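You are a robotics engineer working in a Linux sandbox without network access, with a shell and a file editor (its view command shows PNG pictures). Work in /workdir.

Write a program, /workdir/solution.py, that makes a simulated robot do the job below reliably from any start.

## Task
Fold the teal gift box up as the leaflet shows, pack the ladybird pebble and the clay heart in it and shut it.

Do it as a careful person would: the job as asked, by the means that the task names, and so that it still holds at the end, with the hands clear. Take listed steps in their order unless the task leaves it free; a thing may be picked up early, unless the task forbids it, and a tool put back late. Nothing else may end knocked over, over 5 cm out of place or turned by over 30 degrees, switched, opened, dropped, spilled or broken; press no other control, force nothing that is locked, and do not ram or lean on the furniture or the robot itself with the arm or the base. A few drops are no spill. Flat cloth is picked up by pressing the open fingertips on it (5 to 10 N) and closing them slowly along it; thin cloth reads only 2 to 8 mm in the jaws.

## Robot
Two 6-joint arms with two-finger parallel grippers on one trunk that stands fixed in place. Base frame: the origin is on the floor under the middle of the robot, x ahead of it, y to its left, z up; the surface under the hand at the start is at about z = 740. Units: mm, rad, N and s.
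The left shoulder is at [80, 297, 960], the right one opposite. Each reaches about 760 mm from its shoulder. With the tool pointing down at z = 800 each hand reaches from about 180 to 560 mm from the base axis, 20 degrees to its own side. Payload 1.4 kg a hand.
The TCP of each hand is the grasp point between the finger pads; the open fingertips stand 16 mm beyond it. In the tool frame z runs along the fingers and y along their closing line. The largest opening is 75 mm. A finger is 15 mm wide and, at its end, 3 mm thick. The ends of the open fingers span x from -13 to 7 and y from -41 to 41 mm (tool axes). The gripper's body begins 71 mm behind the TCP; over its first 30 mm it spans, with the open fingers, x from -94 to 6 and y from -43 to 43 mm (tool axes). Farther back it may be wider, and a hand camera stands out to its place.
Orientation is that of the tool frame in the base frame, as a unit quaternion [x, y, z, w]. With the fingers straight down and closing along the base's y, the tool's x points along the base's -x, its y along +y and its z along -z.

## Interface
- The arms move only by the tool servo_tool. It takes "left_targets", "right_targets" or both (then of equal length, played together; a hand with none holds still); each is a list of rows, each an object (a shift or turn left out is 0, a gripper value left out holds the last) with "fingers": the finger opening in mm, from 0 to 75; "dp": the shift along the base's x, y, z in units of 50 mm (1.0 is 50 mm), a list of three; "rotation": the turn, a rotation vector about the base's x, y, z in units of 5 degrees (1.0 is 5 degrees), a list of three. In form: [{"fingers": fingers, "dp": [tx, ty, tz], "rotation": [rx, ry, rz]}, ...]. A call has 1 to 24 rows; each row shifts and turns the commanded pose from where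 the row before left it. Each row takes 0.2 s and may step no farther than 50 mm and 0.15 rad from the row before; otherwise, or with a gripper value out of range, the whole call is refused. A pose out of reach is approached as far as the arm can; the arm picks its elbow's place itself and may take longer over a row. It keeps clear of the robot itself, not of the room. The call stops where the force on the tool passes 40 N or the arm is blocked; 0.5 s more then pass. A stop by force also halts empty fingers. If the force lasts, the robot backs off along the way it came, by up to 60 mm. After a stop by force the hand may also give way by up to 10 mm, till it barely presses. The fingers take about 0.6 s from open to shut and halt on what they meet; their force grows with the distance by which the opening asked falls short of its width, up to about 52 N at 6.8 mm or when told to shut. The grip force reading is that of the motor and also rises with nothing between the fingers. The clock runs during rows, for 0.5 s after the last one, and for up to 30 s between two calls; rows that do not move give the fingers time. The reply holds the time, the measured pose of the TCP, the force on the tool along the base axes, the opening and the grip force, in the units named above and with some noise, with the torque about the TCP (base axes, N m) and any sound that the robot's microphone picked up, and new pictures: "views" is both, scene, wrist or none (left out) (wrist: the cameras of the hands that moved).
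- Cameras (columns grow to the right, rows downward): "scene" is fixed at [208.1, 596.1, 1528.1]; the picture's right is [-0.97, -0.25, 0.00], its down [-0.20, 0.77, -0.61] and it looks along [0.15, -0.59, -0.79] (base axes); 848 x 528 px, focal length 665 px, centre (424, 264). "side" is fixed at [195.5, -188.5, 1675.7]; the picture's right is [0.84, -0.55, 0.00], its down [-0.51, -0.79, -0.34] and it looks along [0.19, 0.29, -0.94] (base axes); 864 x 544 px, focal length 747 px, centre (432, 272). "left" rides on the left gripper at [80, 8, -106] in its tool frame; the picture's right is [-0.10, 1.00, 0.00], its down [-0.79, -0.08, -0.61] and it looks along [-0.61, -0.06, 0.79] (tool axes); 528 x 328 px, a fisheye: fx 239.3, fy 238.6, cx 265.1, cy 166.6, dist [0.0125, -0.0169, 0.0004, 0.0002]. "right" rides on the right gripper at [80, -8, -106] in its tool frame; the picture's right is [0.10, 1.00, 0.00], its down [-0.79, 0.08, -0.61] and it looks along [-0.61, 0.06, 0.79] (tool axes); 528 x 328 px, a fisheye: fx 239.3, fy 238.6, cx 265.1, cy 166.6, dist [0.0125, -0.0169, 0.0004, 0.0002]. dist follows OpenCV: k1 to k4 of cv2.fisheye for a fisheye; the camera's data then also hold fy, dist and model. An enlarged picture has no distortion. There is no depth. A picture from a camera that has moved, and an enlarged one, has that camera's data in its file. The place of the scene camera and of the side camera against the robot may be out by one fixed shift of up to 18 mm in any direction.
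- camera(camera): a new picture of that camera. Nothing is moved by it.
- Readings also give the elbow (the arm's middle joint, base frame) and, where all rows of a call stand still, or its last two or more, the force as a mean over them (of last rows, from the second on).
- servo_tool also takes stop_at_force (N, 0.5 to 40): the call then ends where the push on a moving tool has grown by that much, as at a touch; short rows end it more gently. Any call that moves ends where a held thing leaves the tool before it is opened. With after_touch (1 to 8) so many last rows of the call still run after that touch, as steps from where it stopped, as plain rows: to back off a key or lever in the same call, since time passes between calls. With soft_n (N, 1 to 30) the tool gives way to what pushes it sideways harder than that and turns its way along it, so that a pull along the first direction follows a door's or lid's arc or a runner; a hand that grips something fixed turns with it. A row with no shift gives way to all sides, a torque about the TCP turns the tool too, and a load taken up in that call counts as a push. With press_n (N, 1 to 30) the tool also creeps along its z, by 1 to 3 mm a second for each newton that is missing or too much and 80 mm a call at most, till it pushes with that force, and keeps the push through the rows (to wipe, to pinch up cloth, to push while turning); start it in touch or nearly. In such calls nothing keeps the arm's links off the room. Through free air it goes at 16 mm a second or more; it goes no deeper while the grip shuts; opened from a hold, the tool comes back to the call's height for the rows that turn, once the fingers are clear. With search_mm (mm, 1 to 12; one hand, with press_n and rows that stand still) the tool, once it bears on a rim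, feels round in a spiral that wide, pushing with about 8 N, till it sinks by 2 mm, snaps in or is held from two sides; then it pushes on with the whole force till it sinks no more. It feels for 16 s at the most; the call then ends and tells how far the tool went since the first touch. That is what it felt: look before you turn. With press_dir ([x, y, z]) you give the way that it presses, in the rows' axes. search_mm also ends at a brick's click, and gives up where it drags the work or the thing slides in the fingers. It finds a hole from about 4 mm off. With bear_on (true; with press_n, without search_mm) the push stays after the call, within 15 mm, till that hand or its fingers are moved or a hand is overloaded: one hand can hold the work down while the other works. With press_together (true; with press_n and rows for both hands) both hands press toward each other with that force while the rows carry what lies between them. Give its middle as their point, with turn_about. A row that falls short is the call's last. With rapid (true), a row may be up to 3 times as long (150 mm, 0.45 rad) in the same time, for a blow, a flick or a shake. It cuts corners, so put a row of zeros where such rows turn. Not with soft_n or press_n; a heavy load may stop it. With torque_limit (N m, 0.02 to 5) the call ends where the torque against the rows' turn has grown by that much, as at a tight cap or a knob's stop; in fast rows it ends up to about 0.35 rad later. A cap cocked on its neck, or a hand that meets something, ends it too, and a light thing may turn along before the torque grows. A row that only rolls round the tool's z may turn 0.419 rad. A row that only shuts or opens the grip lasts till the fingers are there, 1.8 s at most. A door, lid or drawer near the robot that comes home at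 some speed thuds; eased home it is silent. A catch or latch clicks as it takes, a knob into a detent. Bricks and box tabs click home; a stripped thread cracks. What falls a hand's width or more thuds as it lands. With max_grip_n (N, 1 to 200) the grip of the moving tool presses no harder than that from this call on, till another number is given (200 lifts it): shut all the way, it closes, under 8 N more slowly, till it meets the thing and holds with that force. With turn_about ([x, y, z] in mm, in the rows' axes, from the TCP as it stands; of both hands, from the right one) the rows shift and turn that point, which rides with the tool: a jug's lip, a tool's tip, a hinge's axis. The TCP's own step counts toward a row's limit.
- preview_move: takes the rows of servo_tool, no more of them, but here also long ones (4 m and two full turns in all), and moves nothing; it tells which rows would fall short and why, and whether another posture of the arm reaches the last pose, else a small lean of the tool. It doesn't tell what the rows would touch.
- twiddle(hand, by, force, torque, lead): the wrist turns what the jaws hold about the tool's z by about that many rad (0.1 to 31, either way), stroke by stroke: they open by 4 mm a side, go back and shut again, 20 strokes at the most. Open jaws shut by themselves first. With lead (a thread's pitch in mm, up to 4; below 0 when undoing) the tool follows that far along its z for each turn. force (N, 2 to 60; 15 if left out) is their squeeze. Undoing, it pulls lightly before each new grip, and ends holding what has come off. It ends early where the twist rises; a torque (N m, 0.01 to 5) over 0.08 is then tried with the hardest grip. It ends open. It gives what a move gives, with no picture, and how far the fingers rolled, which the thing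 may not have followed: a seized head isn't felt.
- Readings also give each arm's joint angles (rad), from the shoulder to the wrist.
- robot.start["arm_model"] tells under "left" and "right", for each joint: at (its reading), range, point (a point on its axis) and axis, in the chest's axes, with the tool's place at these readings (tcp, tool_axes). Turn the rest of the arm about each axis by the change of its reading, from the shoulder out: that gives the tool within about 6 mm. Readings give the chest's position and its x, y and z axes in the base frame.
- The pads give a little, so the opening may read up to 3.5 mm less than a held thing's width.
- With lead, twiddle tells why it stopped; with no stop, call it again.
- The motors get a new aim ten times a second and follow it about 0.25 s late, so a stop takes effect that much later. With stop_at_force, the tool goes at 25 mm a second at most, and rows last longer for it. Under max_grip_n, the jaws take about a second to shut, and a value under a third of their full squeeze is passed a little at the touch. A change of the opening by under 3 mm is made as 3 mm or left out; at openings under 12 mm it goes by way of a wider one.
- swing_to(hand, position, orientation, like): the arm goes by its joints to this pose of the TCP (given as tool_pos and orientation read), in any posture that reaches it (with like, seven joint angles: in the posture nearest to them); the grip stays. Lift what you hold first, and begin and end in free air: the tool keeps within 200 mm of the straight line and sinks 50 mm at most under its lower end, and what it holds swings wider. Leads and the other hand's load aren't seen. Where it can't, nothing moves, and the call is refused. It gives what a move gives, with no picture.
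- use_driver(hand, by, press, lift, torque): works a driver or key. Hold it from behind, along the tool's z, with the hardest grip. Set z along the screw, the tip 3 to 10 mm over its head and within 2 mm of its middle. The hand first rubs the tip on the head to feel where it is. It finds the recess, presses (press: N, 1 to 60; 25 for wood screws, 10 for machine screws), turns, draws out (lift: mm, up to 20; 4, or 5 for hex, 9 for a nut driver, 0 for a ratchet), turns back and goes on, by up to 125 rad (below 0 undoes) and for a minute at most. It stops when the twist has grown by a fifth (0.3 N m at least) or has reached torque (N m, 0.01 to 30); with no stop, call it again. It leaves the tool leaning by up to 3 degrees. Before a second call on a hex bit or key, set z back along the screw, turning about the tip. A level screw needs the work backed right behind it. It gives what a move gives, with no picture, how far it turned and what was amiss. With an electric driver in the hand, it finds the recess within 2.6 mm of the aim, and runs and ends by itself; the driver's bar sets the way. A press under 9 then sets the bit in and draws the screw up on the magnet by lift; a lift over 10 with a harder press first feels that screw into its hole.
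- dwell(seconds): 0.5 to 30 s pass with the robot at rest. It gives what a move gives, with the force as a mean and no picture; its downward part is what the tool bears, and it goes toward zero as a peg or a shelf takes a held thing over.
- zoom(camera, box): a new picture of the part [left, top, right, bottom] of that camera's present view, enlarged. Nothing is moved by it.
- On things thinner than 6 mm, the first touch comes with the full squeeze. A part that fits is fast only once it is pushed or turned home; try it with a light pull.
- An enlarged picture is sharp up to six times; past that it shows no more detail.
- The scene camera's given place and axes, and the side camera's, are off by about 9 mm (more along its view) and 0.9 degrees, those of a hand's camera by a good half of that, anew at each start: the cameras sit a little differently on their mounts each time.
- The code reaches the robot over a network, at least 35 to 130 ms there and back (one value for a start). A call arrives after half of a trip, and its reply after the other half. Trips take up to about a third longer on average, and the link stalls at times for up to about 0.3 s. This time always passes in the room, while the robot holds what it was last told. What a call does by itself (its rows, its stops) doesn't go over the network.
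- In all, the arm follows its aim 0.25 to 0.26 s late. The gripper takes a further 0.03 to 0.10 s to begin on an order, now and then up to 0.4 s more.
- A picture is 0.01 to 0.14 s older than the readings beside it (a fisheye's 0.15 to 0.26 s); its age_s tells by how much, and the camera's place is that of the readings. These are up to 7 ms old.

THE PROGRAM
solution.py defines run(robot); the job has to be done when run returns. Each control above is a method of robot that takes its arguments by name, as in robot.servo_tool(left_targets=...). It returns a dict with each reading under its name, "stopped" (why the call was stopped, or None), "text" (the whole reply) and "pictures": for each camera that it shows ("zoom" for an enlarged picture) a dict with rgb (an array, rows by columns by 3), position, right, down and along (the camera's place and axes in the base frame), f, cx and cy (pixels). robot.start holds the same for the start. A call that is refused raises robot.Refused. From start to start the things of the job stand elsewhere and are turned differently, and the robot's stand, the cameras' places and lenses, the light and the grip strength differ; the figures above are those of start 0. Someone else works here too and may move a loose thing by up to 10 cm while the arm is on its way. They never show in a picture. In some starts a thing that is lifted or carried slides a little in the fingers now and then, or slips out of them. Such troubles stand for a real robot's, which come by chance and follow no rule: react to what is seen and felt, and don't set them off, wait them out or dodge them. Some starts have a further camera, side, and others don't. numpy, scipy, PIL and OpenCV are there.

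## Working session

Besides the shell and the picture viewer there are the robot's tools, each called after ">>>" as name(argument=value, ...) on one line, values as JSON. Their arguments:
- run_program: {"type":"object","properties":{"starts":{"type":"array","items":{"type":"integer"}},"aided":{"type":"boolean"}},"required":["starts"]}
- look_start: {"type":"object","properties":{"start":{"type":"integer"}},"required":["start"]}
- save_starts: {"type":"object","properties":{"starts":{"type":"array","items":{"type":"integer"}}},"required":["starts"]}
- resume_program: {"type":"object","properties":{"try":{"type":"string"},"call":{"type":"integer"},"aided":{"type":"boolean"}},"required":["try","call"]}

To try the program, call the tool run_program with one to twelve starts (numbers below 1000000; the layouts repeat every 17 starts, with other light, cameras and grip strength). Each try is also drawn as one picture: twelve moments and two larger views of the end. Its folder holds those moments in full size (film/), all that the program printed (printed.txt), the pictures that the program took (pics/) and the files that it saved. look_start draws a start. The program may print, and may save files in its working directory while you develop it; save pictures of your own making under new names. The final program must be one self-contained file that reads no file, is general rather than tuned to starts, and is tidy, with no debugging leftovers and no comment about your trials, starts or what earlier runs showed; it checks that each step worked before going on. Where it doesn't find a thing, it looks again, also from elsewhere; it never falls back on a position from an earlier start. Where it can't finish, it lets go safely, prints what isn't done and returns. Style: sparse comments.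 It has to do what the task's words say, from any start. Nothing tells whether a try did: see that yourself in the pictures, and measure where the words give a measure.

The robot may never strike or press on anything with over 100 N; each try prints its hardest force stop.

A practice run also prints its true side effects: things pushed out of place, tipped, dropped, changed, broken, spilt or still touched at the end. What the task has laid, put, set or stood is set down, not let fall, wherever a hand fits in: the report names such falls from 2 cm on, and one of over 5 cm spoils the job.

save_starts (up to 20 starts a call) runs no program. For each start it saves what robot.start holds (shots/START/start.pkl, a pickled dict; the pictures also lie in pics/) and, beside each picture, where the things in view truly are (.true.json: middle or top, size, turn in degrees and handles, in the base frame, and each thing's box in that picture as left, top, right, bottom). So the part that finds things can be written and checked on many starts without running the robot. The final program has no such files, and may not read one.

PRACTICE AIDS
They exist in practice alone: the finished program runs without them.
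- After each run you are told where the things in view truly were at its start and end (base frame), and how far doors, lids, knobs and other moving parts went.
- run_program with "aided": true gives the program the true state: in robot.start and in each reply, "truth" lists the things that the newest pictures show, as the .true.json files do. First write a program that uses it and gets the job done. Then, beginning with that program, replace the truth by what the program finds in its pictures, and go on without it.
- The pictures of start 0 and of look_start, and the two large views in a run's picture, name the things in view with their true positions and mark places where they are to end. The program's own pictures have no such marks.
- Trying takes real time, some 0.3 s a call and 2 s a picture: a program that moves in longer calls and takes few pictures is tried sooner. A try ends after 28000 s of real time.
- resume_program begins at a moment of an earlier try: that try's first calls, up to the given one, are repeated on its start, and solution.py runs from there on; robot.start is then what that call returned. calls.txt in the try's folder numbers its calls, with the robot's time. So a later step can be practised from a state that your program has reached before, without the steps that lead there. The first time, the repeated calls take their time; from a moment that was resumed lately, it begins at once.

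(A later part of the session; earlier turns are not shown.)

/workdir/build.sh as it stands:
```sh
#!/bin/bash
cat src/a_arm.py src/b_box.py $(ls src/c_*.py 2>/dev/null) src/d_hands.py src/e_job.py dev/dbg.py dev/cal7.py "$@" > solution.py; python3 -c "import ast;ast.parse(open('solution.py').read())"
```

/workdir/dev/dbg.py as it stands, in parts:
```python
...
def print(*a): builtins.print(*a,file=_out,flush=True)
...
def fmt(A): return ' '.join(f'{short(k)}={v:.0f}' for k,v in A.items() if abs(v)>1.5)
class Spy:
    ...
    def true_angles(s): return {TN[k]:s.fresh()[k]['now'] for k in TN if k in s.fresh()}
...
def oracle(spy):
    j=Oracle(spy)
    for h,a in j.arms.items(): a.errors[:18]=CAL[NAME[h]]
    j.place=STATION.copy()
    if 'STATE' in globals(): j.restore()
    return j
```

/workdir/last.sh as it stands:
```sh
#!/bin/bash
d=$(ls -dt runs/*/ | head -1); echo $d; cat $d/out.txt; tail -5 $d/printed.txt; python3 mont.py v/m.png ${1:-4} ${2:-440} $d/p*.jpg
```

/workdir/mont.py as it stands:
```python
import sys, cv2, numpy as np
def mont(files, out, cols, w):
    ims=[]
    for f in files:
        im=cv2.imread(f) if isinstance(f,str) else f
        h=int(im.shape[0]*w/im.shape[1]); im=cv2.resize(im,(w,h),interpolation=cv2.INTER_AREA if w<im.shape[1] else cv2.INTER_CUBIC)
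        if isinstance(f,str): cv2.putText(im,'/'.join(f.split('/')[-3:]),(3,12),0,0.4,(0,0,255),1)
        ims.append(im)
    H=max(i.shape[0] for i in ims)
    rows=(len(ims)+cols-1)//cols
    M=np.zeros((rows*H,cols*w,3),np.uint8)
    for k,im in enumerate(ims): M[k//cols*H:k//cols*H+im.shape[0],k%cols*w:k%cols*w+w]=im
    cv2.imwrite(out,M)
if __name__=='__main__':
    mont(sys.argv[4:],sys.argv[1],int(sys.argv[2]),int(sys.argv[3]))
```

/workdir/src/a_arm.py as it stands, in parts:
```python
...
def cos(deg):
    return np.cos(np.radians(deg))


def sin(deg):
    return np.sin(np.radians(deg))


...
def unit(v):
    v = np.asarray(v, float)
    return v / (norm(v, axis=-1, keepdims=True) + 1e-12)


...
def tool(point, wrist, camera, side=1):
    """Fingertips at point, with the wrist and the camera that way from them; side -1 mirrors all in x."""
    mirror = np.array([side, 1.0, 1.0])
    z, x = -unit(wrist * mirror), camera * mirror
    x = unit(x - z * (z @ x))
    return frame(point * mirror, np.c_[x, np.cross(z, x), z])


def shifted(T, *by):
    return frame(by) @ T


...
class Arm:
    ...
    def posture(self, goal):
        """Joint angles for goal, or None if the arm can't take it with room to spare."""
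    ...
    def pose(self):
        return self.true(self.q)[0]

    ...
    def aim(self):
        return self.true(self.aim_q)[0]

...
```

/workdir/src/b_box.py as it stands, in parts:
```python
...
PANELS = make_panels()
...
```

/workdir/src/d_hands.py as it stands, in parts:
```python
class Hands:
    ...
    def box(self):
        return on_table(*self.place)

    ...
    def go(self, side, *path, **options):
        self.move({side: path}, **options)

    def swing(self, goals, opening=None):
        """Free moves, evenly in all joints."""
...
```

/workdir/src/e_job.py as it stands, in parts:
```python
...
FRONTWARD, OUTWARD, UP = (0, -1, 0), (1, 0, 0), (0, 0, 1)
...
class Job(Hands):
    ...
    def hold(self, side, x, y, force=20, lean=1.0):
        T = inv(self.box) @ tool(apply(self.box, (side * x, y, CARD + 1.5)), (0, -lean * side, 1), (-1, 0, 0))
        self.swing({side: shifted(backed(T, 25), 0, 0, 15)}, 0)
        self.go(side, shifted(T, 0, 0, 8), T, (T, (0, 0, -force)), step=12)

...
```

```bash
cd /workdir && ./last.sh 4 440
```

```text
runs/023_start7/
5 t=1 look [364.0, -8.0, 741.0] -98.0 0 
14 t=17 look [341.0, -45.0, 742.0] -113.0 0 
MARK slid 14
20 prise R p [ 84.8 139.1  67.3] err [ -3.2 -32.1 -17.2] F [-2.8  2.4 -0.7] o 0.0 q [ 26.  33.  98.  37. 100. -27.]
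21 t=34 prise [341.0, -45.0, 741.0] -113.0 0 
26 t=37 look [341.0, -45.0, 741.0] -113.0 0 
30 prise R p [ 84.  131.2  61.8] err [ -3.9 -40.  -22.6] F [-2.4  2.5 -1.3] o 0.0 q [ 27.  34.  99.  37.  99. -27.]
31 t=47 prise [341.0, -45.0, 741.0] -113.0 0 
36 t=50 look [341.0, -45.0, 741.0] -113.0 0 
40 prise R p [ 83.  168.5  76.7] err [-4.9 -2.7 -7.8] F [-0.6  9.2  1.8] o 0.0 q [ 25.  33.  97.  34. 104. -28.]
41 t=60 prise [341.0, -45.0, 741.0] -113.0 0 back=23 lid=15 wR=6
46 t=63 look [341.0, -45.0, 741.0] -113.0 0 back=6 lid=-2
52 sw R p [ 78.2 171.4  90.4] err [-1.8 12.8  0.9] F [-1.6  7.2 -2.6] o 0.0 q [  8.  24. 111.  20.  59. -57.]
53 t=76 sw [340.0, -43.0, 752.0] -114.0 5 back=26 lid=10 oL=2 tL=2
54 sw R p [ 79.6  66.3 136.8] err [-0.4  4.3  1.8] F [-2.8  6.3  2.4] o 0.0 q [ 18.   2. 127.  22.  62. -46.]
55 t=78 sw [339.0, -44.0, 742.0] -114.0 0 back=78 lid=10 wR=3
56 sw R p [ 68.9 -22.7  90. ] err [ 1.  -2.1 -1.6] F [1.2 1.7 4.2] o 0.0 q [ 33.  -3. 146.   3.  69. -31.]
57 t=80 sw [339.0, -44.0, 742.0] -114.0 0 back=127 lid=7 wR=2
  >> 58 stops so far: 1, the hardest at 48 N
  >> 58 stopped in row 8 (right hand): the force on the tool passed its limit at 48 N (the readings are from after the stop); the commanded pose is now the measured one
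TROUBLE a move was cut short (stopped in row 8 (right hand): the force on the tool passed its limit at 48 N (the readings are from after the stop); the commanded pose is now the measured one)
```

View /workdir/v/m.png

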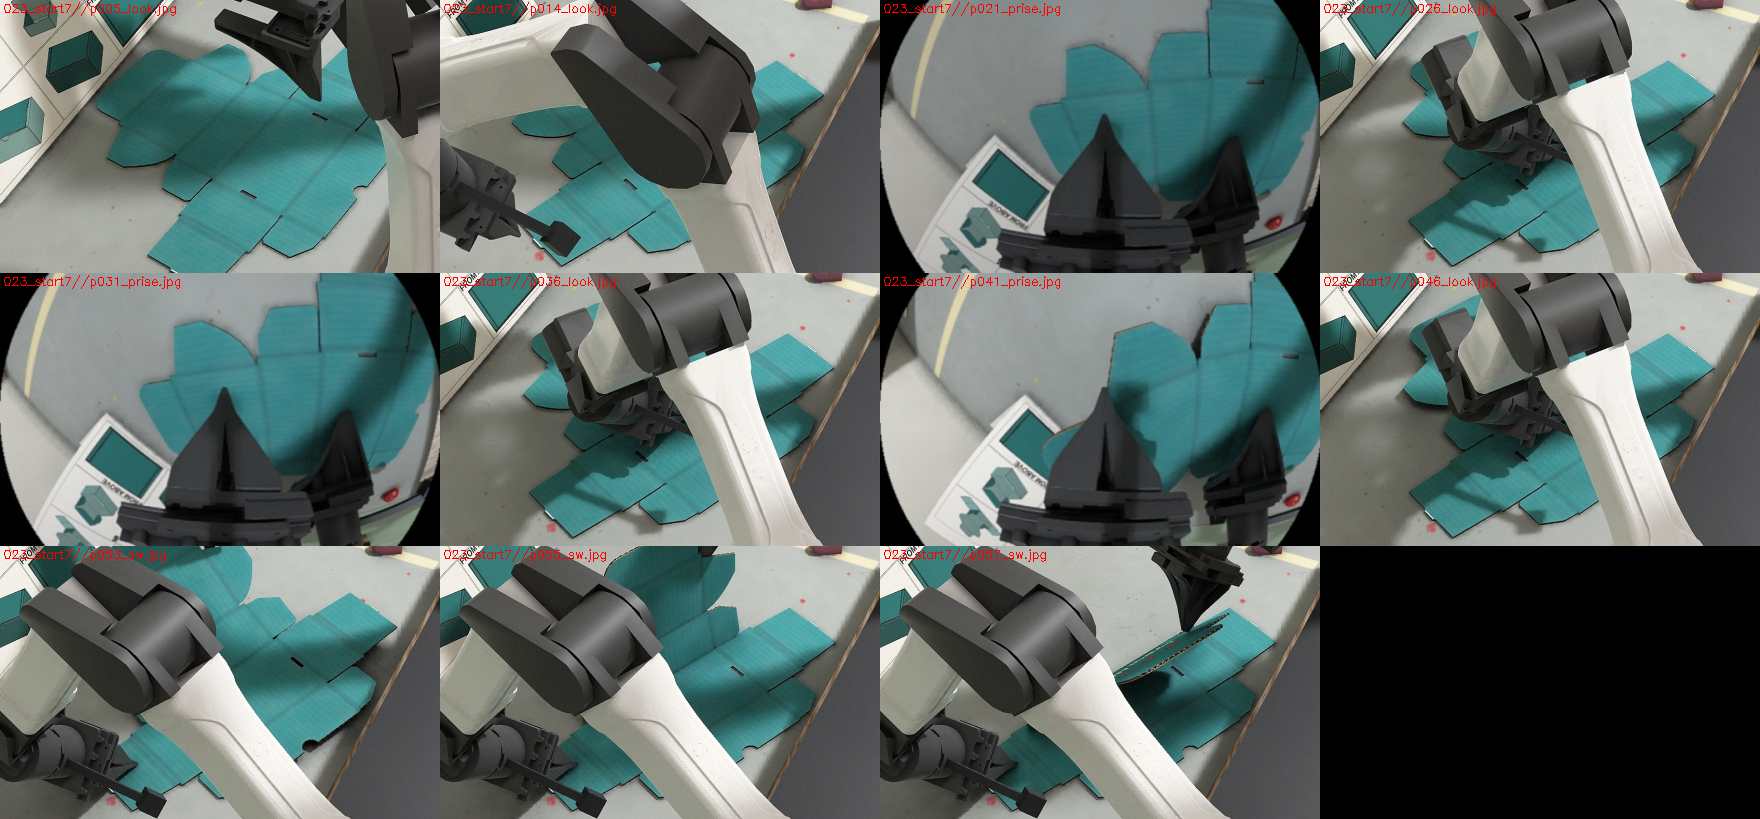

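```bash
cd /workdir
cat > dev/x2.py <<'EOF'
def main(spy):
    j=oracle(spy); j.hold(-1,-10,15)
    def trial(tag,name,point,normal,kind,tilt,P,down=4):
        panel=PANELS[name]; n=unit([*normal,0]); e=np.array([*point,0.])
        cam=np.cross(n,UP)
        if kind=='edge': cam=-n
        o=75 if kind=='pad' else 0
        off={'outer':2.7,'pad':-37.5,'edge':5.5}[kind]
        T=tool(e+off*(n*cos(tilt))+(0,0,max(0,-off*sin(tilt))),cos(tilt)*np.array(UP)+sin(tilt)*n,cam)
        if j.arms[1].posture(j.box@shifted(T,*7*n+(0,0,25))) is None: print(tag,kind,tilt,'no reach'); return
        B=shifted(T,*7*n); D=np.array([0,0,-down])
        j.swing({1:shifted(B,0,0,25)},o); j.go(1,shifted(B,0,0,8),B,(B,D),(T,D-2*n),(T,D-P*n),(T,-P*n+(0,0,-1)),step=10)
        e0=(j.pose(1)-T)[:3,3]
        r=(e-panel.hinge)@panel.out; path=[]
        for z in (1,2,4,6,9,12):
            path.append((shifted(T,0,0,z),-P*n+(0,0,z*(P/r+.06))))
        j.go(1,*path,views='wrist'); A=spy.true_angles(); e1=(j.pose(1)-j.aim(1))[:3,3]
        print(tag,kind,tilt,P,'seat %.1f z %.1f | end %.1f z %.1f'%(e0@n,e0[2],e1@n,e1[2]),fmt(A))
        j.go(1,shifted(T,0,0,12),shifted(B,*8*n+(0,0,12)),shifted(B,*8*n+(0,0,35)))
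    for tag,name,point,normal in (('wing','back',(87,194.3),(.34,.94)),('ear',('back ear',1),(125,74),(1,0))):
        for kind,tilt in (('outer',0),('outer',7),('outer',14),('pad',5),('pad',10),('edge',0),('edge',5)):
            for P in (3,5): trial(tag,name,point,normal,kind,tilt,P)
EOF
./build.sh runs/023_start7/mark_slid.txt dev/x2.py
```

```text
(no output)
```

>>> resume_program(try="023_start7", call=14, aided=true)

```text
start 7: the program ran to its end; ended at 184 s after 98 calls; force stops 0; side effects: gift box is still touched; picture: runs/024_start7/film.png
truly, at the start (base frame, mm): teal gift box middle [364.0, -8.0, 741.0], turned -98.0 degrees; ladybird pebble middle [286.0, 249.0, 751.0], turned -126.0 degrees; teal gift box inside top [368.0, -8.0, 743.0], turned -98.0 degrees; clay heart middle [290.0, -398.0, 748.0], turned -104.0 degrees; teal gift box right inner wall middle [340.0, -187.0, 741.0], turned to -0.0 degrees (shut 90.0, open 0.0); teal gift box right wall top middle [345.0, -154.0, 741.0], turned to -0.0 degrees (shut 90.0, open 0.0); teal gift box right outer wall middle [349.0, -121.0, 741.0], turned to -0.0 degrees (shut 90.0, open 0.0); teal gift box right back ear middle [428.0, -118.0, 741.0], turned to 0.0 degrees (shut 90.0, open 0.0); teal gift box right lid wing middle [507.0, -122.0, 741.0], turned to 0.0 degrees (shut 90.0, open 0.0); teal gift box right front ear middle [273.0, -98.0, 741.0], turned to -0.0 degrees (shut 90.0, open 0.0); teal gift box left front ear middle [300.0, 103.0, 741.0], turned to -0.0 degrees (shut 90.0, open 0.0); teal gift box front wall middle [286.0, 3.0, 741.0], turned to 0.0 degrees (shut 90.0, open 0.0); teal gift box back wall middle [443.0, -18.0, 741.0], turned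 to -0.0 degrees (shut 90.0, open 0.0); teal gift box left outer wall middle [379.0, 105.0, 741.0], turned to -0.0 degrees (shut 90.0, open 0.0); teal gift box left wall top middle [384.0, 139.0, 741.0], turned to -0.0 degrees (shut 90.0, open 0.0); teal gift box lid middle [520.0, -28.0, 741.0], turned to -0.0 degrees (shut 90.0, open 0.0)
truly, at the end (base frame, mm): teal gift box middle [342.0, -42.0, 741.0], turned -113.0 degrees; ladybird pebble middle [286.0, 249.0, 751.0], turned -126.0 degrees; teal gift box inside top [346.0, -43.0, 743.0], turned -113.0 degrees; clay heart middle [290.0, -398.0, 748.0], turned -104.0 degrees; teal gift box right back ear middle [375.0, -165.0, 744.0], turned to 5.8 degrees (shut 90.0, open 0.0); teal gift box back wall middle [416.0, -72.0, 742.0], turned to 0.0 degrees (shut 90.0, open 0.0); teal gift box right outer wall middle [298.0, -147.0, 742.0], turned to 0.1 degrees (shut 90.0, open 0.0); teal gift box front wall middle [269.0, -11.0, 742.0], turned to 0.0 degrees (shut 90.0, open 0.0); teal gift box right wall top middle [285.0, -178.0, 742.0], turned to -0.0 degrees (shut 90.0, open 0.0); teal gift box right lid wing middle [451.0, -189.0, 742.0], turned to 0.0 degrees (shut 90.0, open 0.0); teal gift box left outer wall middle [386.0, 64.0, 742.0], turned to 0.1 degrees (shut 90.0, open 0.0); teal gift box right inner wall middle [273.0, -208.0, 742.0], turned to -0.0 degrees (shut 90.0, open 0.0); teal gift box left back ear middle [453.0, 22.0, 742.0], turned to 0.1 degrees (shut 90.0, open 0.0); teal gift box left front ear middle [309.0, 82.0, 742.0], turned to 0.0 degrees (shut 90.0, open 0.0); teal gift box right front ear middle [231.0, -105.0, 742.0], turned to 0.0 degrees (shut 90.0, open 0.0); teal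 gift box lid middle [488.0, -102.0, 742.0], turned to -0.0 degrees (shut 90.0, open 0.0)
truly, parts that move: teal gift box right inner wall turns from 90 (shut) to 0 (open) degrees: -0 at the start, -0 to -0 on the way, -0 at the end; teal gift box right wall top turns from 90 (shut) to 0 (open) degrees: -0 at the start, -0 to -0 on the way, -0 at the end; teal gift box right outer wall turns from 90 (shut) to 0 (open) degrees: -0 at the start, -0 to 0.1 on the way, 0.1 at the end; teal gift box right back ear turns from 90 (shut) to 0 (open) degrees: 0 at the start, 0 to 20.5 on the way, 5.8 at the end; teal gift box right lid wing turns from 90 (shut) to 0 (open) degrees: 0 at the start, 0 to 3.3 on the way, 0 at the end; teal gift box right front ear turns from 90 (shut) to 0 (open) degrees: -0 at the start, -0 to -0 on the way, 0 at the end; teal gift box left front ear turns from 90 (shut) to 0 (open) degrees: -0 at the start, -0 to -0 on the way, 0 at the end; teal gift box front wall turns from 90 (shut) to 0 (open) degrees: 0 at the start, 0 to 0 on the way, 0 at the end
```

```bash
cd /workdir && ./last.sh 4 440; head -20 runs/023_start7/calls.txt | cut -c1-100
```

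```text
runs/024_start7/
wing outer 0 3 seat -4.0 z 0.8 | end -4.3 z -4.0 back=2
wing outer 0 5 seat -5.2 z 0.5 | end -5.6 z -2.4 back=2 lid=2 wR=3
wing outer 7 3 seat -4.9 z 1.6 | end -4.9 z -2.6 back=2
wing outer 7 5 seat -5.9 z 1.2 | end -6.4 z -0.9 back=3 lid=2
wing outer 14 3 seat -5.3 z 1.3 | end -5.2 z -0.4 back=3
wing outer 14 5 seat -6.3 z 1.3 | end -6.6 z -1.9 back=2
wing pad 5 3 seat -4.6 z 1.0 | end -4.6 z -2.6 back=2
wing pad 5 5 seat -5.8 z 1.6 | end -5.7 z -1.7 back=2 wR=2
wing pad 10 3 seat -4.7 z 2.3 | end -4.8 z -2.2 back=2
wing pad 10 5 seat -5.7 z 2.2 | end -5.8 z -0.7 back=3 wR=2
wing edge 0 3 seat -4.8 z 1.1 | end -20.9 z 0.1 
wing edge 0 5 seat -6.2 z 0.8 | end -34.9 z 0.3 
wing edge 5 3 seat -5.1 z 1.7 | end -22.6 z -0.9 
wing edge 5 5 seat -6.5 z 1.5 | end -37.0 z 2.1 
ear outer 0 3 seat -1.6 z 1.1 | end -16.6 z 4.3 
ear outer 0 5 seat -3.0 z 0.8 | end -5.6 z 2.5 beR=17
ear outer 7 3 seat -2.6 z 0.6 | end -4.1 z 0.8 beR=17
ear outer 7 5 seat -4.0 z 0.9 | end -6.0 z 1.6 beR=18
ear outer 14 3 seat -4.2 z 2.0 | end -5.5 z 0.5 beR=16
ear outer 14 5 seat -5.0 z 1.1 | end -7.5 z 3.2 beR=20
ear pad 5 3 seat -4.7 z 1.6 | end -5.9 z 0.3 beR=16
ear pad 5 5 seat -6.1 z 1.6 | end -8.3 z 2.3 beR=20
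ear pad 10 3 seat -5.5 z 3.7 | end -7.1 z 2.2 beR=18
ear pad 10 5 seat -7.0 z 4.5 | end -9.2 z 2.5 beR=20
ear edge 0 no reach
ear edge 0 no reach
ear edge 5 no reach
ear edge 5 no reach
1 1.1 s dwell
2 1.1 s camera
3 1.1 s camera
4 1.2 s camera
5 1.2 s zoom
6 4.0 s servo_tool
7 7.6 s servo_tool
8 9.4 s servo_tool
9 12.8 s servo_tool
10 16.4 s servo_tool
11 17.4 s dwell
12 17.4 s camera
13 17.5 s camera
14 17.5 s zoom
15 20.7 s servo_tool
16 23.1 s servo_tool
17 26.0 s servo_tool
18 28.0 s servo_tool
19 30.4 s servo_tool
20 33.9 s dwell[ WARN:0@0.007] global loadsave.cpp:275 findDecoder imread_('runs/024_start7//p*.jpg'): can't open/read file: check file path/integrity
Traceback (most recent call last):
  File "/workdir/mont.py", line 15, in <module>
    mont(sys.argv[4:],sys.argv[1],int(sys.argv[2]),int(sys.argv[3]))
    ~~~~^^^^^^^^^^^^^^^^^^^^^^^^^^^^^^^^^^^^^^^^^^^^^^^^^^^^^^^^^^^^
  File "/workdir/mont.py", line 6, in mont
    h=int(im.shape[0]*w/im.shape[1]); im=cv2.resize(im,(w,h),interpolation=cv2.INTER_AREA if w<im.shape[1] else cv2.INTER_CUBIC)
          ^^^^^^^^
AttributeError: 'NoneType' object has no attribute 'shape'
```

```bash
cd /workdir && ls -la . src dev && wc -l src/* dev/*
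```

```text
.:
total 120
drwxr-xr-x  9 agent agent  4096 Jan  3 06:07 .
drwxr-xr-x 22 root  root   4096 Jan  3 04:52 ..
-rwxr-xr-x  1 agent agent   204 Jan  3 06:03 build.sh
drwxr-xr-x  2 agent agent  4096 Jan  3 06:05 dev
-rw-r--r--  1 agent agent   260 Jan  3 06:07 ed.py
-rwxr-xr-x  1 agent agent   144 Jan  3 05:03 last.sh
-rw-r--r--  1 agent agent   717 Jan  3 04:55 mont.py
drwxr-xr-x  2 agent agent  4096 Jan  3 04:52 pics
drwxr-xr-x 26 agent agent  4096 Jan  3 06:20 runs
drwxr-xr-x 19 agent agent  4096 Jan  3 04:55 shots
-rw-r--r--  1 agent agent 28330 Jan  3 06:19 solution.py
drwxr-xr-x  2 agent agent  4096 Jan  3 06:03 src
drwxr-xr-x  3 agent agent  4096 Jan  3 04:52 start0
-rw-r--r--  1 agent agent   767 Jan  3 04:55 t1.py
-rw-r--r--  1 agent agent  1400 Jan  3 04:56 t2.py
-rw-r--r--  1 agent agent   821 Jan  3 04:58 t3.py
-rw-r--r--  1 agent agent   913 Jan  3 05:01 t4.py
-rw-r--r--  1 agent agent  2330 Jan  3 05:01 t5.py
-rw-r--r--  1 agent agent  2830 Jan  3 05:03 t6.py
-rw-r--r--  1 agent agent  1033 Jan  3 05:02 t7.py
-rw-r--r--  1 agent agent   662 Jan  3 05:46 t8.py
-rw-r--r--  1 agent agent   851 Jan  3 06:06 t9.py
drwxr-xr-x  2 agent agent  4096 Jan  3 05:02 v

dev:
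total 76
drwxr-xr-x 2 agent agent 4096 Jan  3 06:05 .
drwxr-xr-x 9 agent agent 4096 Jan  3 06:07 ..
-rw-r--r-- 1 agent agent 4928 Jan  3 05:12 arm.py
-rw-r--r-- 1 agent agent 3113 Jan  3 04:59 base0.py
-rw-r--r-- 1 agent agent 4276 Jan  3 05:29 base1.py
-rw-r--r-- 1 agent agent  377 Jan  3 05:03 cal15.py
-rw-r--r-- 1 agent agent 1860 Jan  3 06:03 cal7.py
-rw-r--r-- 1 agent agent 4673 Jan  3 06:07 dbg.py
-rw-r--r-- 1 agent agent 1363 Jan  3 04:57 e1.py
-rw-r--r-- 1 agent agent 1175 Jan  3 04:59 e2.py
-rw-r--r-- 1 agent agent 2258 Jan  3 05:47 e3.py
-rw-r--r-- 1 agent agent 1557 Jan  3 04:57 kin.py
-rw-r--r-- 1 agent agent 2570 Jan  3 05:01 track0.py
-rw-r--r-- 1 agent agent  702 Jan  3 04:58 util.py
-rw-r--r-- 1 agent agent  720 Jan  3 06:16 x1.py
-rw-r--r-- 1 agent agent 1451 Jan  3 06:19 x2.py

src:
total 32
drwxr-xr-x 2 agent agent 4096 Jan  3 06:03 .
drwxr-xr-x 9 agent agent 4096 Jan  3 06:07 ..
-rw-r--r-- 1 agent agent 6236 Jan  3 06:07 a_arm.py
-rw-r--r-- 1 agent agent 2242 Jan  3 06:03 b_box.py
-rw-r--r-- 1 agent agent 3590 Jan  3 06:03 d_hands.py
-rw-r--r-- 1 agent agent 6275 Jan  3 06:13 e_job.py
  175 src/a_arm.py
   48 src/b_box.py
   81 src/d_hands.py
  111 src/e_job.py
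  138 dev/arm.py
   60 dev/base0.py
   71 dev/base1.py
    3 dev/cal15.py
    4 dev/cal7.py
   76 dev/dbg.py
   19 dev/e1.py
   24 dev/e2.py
   35 dev/e3.py
   36 dev/kin.py
   44 dev/track0.py
   12 dev/util.py
   13 dev/x1.py
   22 dev/x2.py
  972 total
```

```bash
cd /workdir && cat src/a_arm.py src/b_box.py
```

```text
import cv2
import numpy as np
from scipy import ndimage as ndi
from scipy.spatial.transform import Rotation

NAME = {-1: "left", 1: "right"}
TABLE = 740.0
TIP = np.array([1.0, 0.0, 16.0])
STIFFNESS = np.array([80.0, 80.0, 80.0, 10.0, 10.0, 10.0])
FRICTION = np.radians([0.2, 0.36, 0.44, 0.36, 0.24, 0.28])
SAG = np.radians([0, 0.05, 0.02, 0.45, 0.5, 0])
WEIGHTS = np.triu(np.ones((6, 6))) * np.array([0, 1.47, 0.98, 0.47, 0.4, 0.6]) * 9.81e-3

inv, norm = np.linalg.inv, np.linalg.norm


class Trouble(Exception):
    pass


def cos(deg):
    return np.cos(np.radians(deg))


def sin(deg):
    return np.sin(np.radians(deg))


def rot(v):
    return cv2.Rodrigues(np.asarray(v, float))[0]


def rotvec(R):
    return Rotation.from_matrix(R).as_rotvec()


def unit(v):
    v = np.asarray(v, float)
    return v / (norm(v, axis=-1, keepdims=True) + 1e-12)


def wrap(deg):
    return (deg + 180) % 360 - 180


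def steps(a, b, size):
    return np.linspace(a, b, int(np.ceil(abs(b - a) / size)) + 1)


def frame(p=(0, 0, 0), R=np.eye(3)):
    T = np.eye(4)
    T[:3, :3], T[:3, 3] = R, p
    return T


def twist(x):
    return frame(x[:3], rot(x[3:6]))


def on_table(x, y, yaw):
    return frame([x, y, TABLE], rot([0, 0, np.radians(yaw)]))


def turn_about(point, axis, deg):
    R = rot(np.radians(deg) * np.asarray(axis))
    return frame(point - R @ point, R)


def apply(T, P):
    return np.asarray(P, float) @ T[:3, :3].T + T[:3, 3]


def blend(A, B, s):
    return frame(A[:3, 3] + s * (B - A)[:3, 3], rot(s * rotvec(B[:3, :3] @ A[:3, :3].T)) @ A[:3, :3])


def tool(point, wrist, camera, side=1):
    """Fingertips at point, with the wrist and the camera that way from them; side -1 mirrors all in x."""
    mirror = np.array([side, 1.0, 1.0])
    z, x = -unit(wrist * mirror), camera * mirror
    x = unit(x - z * (z @ x))
    return frame(point * mirror, np.c_[x, np.cross(z, x), z])


def shifted(T, *by):
    return frame(by) @ T


def backed(T, by):
    return T @ frame([0, 0, -by])


class Arm:
    """Kinematics of one arm, as its motors read it and as it truly stands."""

    KEEP = [0, 1, 3, 4, 5, 6]

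    def __init__(self, name, start):
        model, chest = start["arm_model"][name], np.array(start["chest position"])
        self.name = name
        self.at, self.range, point, axis = (np.array(model[k])[self.KEEP] for k in ("at", "range", "point", "axis"))
        self.point, self.axis = point + chest, unit(axis)
        self.tcp = frame(model["tcp"] + chest, rot(rotvec(np.array(model["tool_axes"]).T)))
        self.errors = np.zeros(21)  # joint offsets, arm's foot, camera's mount, fingertips
        self.read(start)
        self.settle()

    def read(self, reply):
        get = lambda key: np.array(reply[f"{self.name}_{key}"])
        self.reading = frame(get("tool_pos"), Rotation.from_quat(get("orientation")).as_matrix())
        self.q = self.solve(self.reading, get("joint angles")[self.KEEP], self.nominal)[0]
        self.opening = float(get("opening"))

    def settle(self):
        self.command, self.aim_q, self.load, self.lead = self.reading, self.q, np.zeros(3), np.zeros(6)

    def nominal(self, q):
        R, t = np.eye(3), np.zeros(3)
        points, axes = np.empty((6, 3)), np.empty((6, 3))
        for j, (p, a) in enumerate(zip(self.point, self.axis)):
            points[j], axes[j] = R @ p + t, R @ a
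            R = R @ rot(a * (q[j] - self.at[j]))
            t = points[j] - R @ p
        return frame(t, R) @ self.tcp, points, axes

    def true(self, q):
        T, points, axes = self.nominal(q)
        centres = np.array([points[0], points[1:3].mean(0), points[2:4].mean(0), *points[4:], apply(T, [-44, 0, -95])])
        lever = WEIGHTS @ centres - WEIGHTS.sum(1)[:, None] * points
        torque = axes[:, 1] * lever[:, 0] - axes[:, 0] * lever[:, 1]
        T, points, axes = self.nominal(q + self.errors[:6] + SAG * torque)
        foot = frame(self.point[0]) @ twist(self.errors[6:12]) @ frame(-self.point[0])
        return foot @ T @ frame(TIP + self.errors[18:]), apply(foot, points), axes @ foot[:3, :3].T

    def solve(self, goal, q, model):
        for _ in range(30):
            T, points, axes = model(q)
            miss = np.r_[goal[:3, 3] - T[:3, 3], 200 * rotvec(goal[:3, :3] @ T[:3, :3].T)]
            if norm(miss) < 0.03:
                break
            J = np.c_[np.cross(axes, T[:3, 3] - points), 200 * axes]
            step = np.linalg.solve(J @ J.T + (20 + miss @ miss / 4) * np.eye(6), J @ miss)
            q = np.clip(q + step * min(1, 0.5 / np.abs(step).max()), *self.range.T)
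        return q, norm(miss)

    def posture(self, goal):
        """Joint angles for goal, or None if the arm can't take it with room to spare."""
        out = apply(goal, [-45, 0, -182]) - self.point[0]
        q, miss = self.solve(goal, np.array([-np.arctan2(out[1], out[0]), 0.8, 1.5, 0.8, 1.57, 0]), self.true)
        spare = min(*(q - self.range[:, 0]), *(self.range[:, 1] - q))
        bulk = apply(goal, [[88, 0, -132], [-45, 0, -110], [-45, 0, -182]])
        near_trunk = (bulk[:, 0] < [215, 240, 230]) & (bulk[:, 2] < 950)
        cramped = near_trunk.any() or norm((bulk[0] - self.point[0])[:2]) < 120
        return q if miss < 1 and spare > 0.08 and q[2] > 0.65 and not cramped else None

    @property
    def pose(self):
        return self.true(self.q)[0]

    @property
    def aim(self):
        return self.true(self.aim_q)[0]

    def row(self, goal, load):
        """The servo row that brings the tips to goal and has the soft joints push there with load."""
        q = self.solve(goal, self.aim_q, self.true)[0]
        self.lead = np.clip(self.lead + 1.6 * (q - self.aim_q), -FRICTION, FRICTION)
        self.aim_q, self.load = q, load
        T, points, axes = self.true(q)
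        torque = np.cross(axes, T[:3, 3] - points) @ load / 1000
        old, new = self.command, self.nominal(q + self.lead + torque * (1 / STIFFNESS + SAG))[0]
        shift, turn = (new - old)[:3, 3], rotvec(new[:3, :3] @ old[:3, :3].T)
        part = 1 / max(1, norm(shift) / 49, norm(turn) / 0.148)
        self.command = blend(old, new, part)
        return {"dp": (part * shift / 50).tolist(), "rotation": (part * np.degrees(turn) / 5).tolist()}


CARD = 3.0
CORNER = [(47.5 + 20 * cos(a), 241 + 20 * sin(a)) for a in (0, 30, 60, 90)]

# The flat blank, x along its length and y toward the lid. name: parent, hinge point, way out from it, outline.
MIDDLE = {
    "base": (None, (0, 0), (0, 1), [(83, -49), (83, 49)]),
    "front": ("base", (0, -49), (0, -1), [(80, -110), (80, -49)]),
    "back": ("base", (0, 49), (0, 1), [(80, 49), (80, 110)]),
    "lid": ("back", (0, 110), (0, 1), [(72.3, 110), (72.3, 204.3)]),
    "tuck": ("lid", (0, 204.3), (0, 1), [(67.5, 204.3), *CORNER]),
}
PAIRED = {
    "front ear": ("front", (80, 0), (1, 0), [(80, -108.3), (100, -106.5), (125, -91.5), (125, -52.5), (80, -52.5)]),
    "back ear": ("back", (80, 0), (1, 0), [(80, 52.5), (125, 52.5), (125, 91.5), (100, 106.5), (80, 108.3)]),
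    "wing": ("lid", (72.3, 0), (1, 0), [(72.3, 112.5), (92, 119.5), (101, 126), (113, 138), (124.3, 153), (124.3, 181), (72.3, 199.6)]),
    "outer": ("base", (83, 0), (1, 0), [(83, -50.6), (144.2, -50.6), (144.2, 50.6), (83, 50.6)]),
    "top": ("outer", (144.2, 0), (1, 0), [(144.2, -46.5), (151, -46.3), (151, 46.3), (144.2, 46.5)]),
    "inner": ("top", (151, 0), (1, 0), [(151, -46.3), (210.7, -43.8), (210.7, 43.8), (151, 46.3)]),
}


class Panel:
    def __init__(self, parent, hinge, out, outline):
        self.parent, self.outline = parent, np.array(outline, float)
        self.hinge, self.out = np.array([*hinge, CARD / 2]), np.array([*out, 0.0])
        self.axis = np.cross(self.out, [0, 0, 1])


def make_panels():
    panels = {name: Panel(*spec[:3], spec[3] + [(-x, y) for x, y in spec[3][::-1]]) for name, spec in MIDDLE.items()}
    for side in NAME:
        for name, (parent, hinge, _, outline) in PAIRED.items():
            parent = (parent, side) if parent in PAIRED else parent
            panels[name, side] = Panel(parent, (side * hinge[0], 0), (side, 0), [(side * x, y) for x, y in outline[::side]])
    return panels


PANELS = make_panels()


def folded(angles):
    """For each panel, the transform from the flat blank to its folded place."""
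    frames = {None: np.eye(4)}
    for name, panel in PANELS.items():
        frames[name] = frames[panel.parent] @ turn_about(panel.hinge, panel.axis, angles.get(name, 0))
    return frames
```

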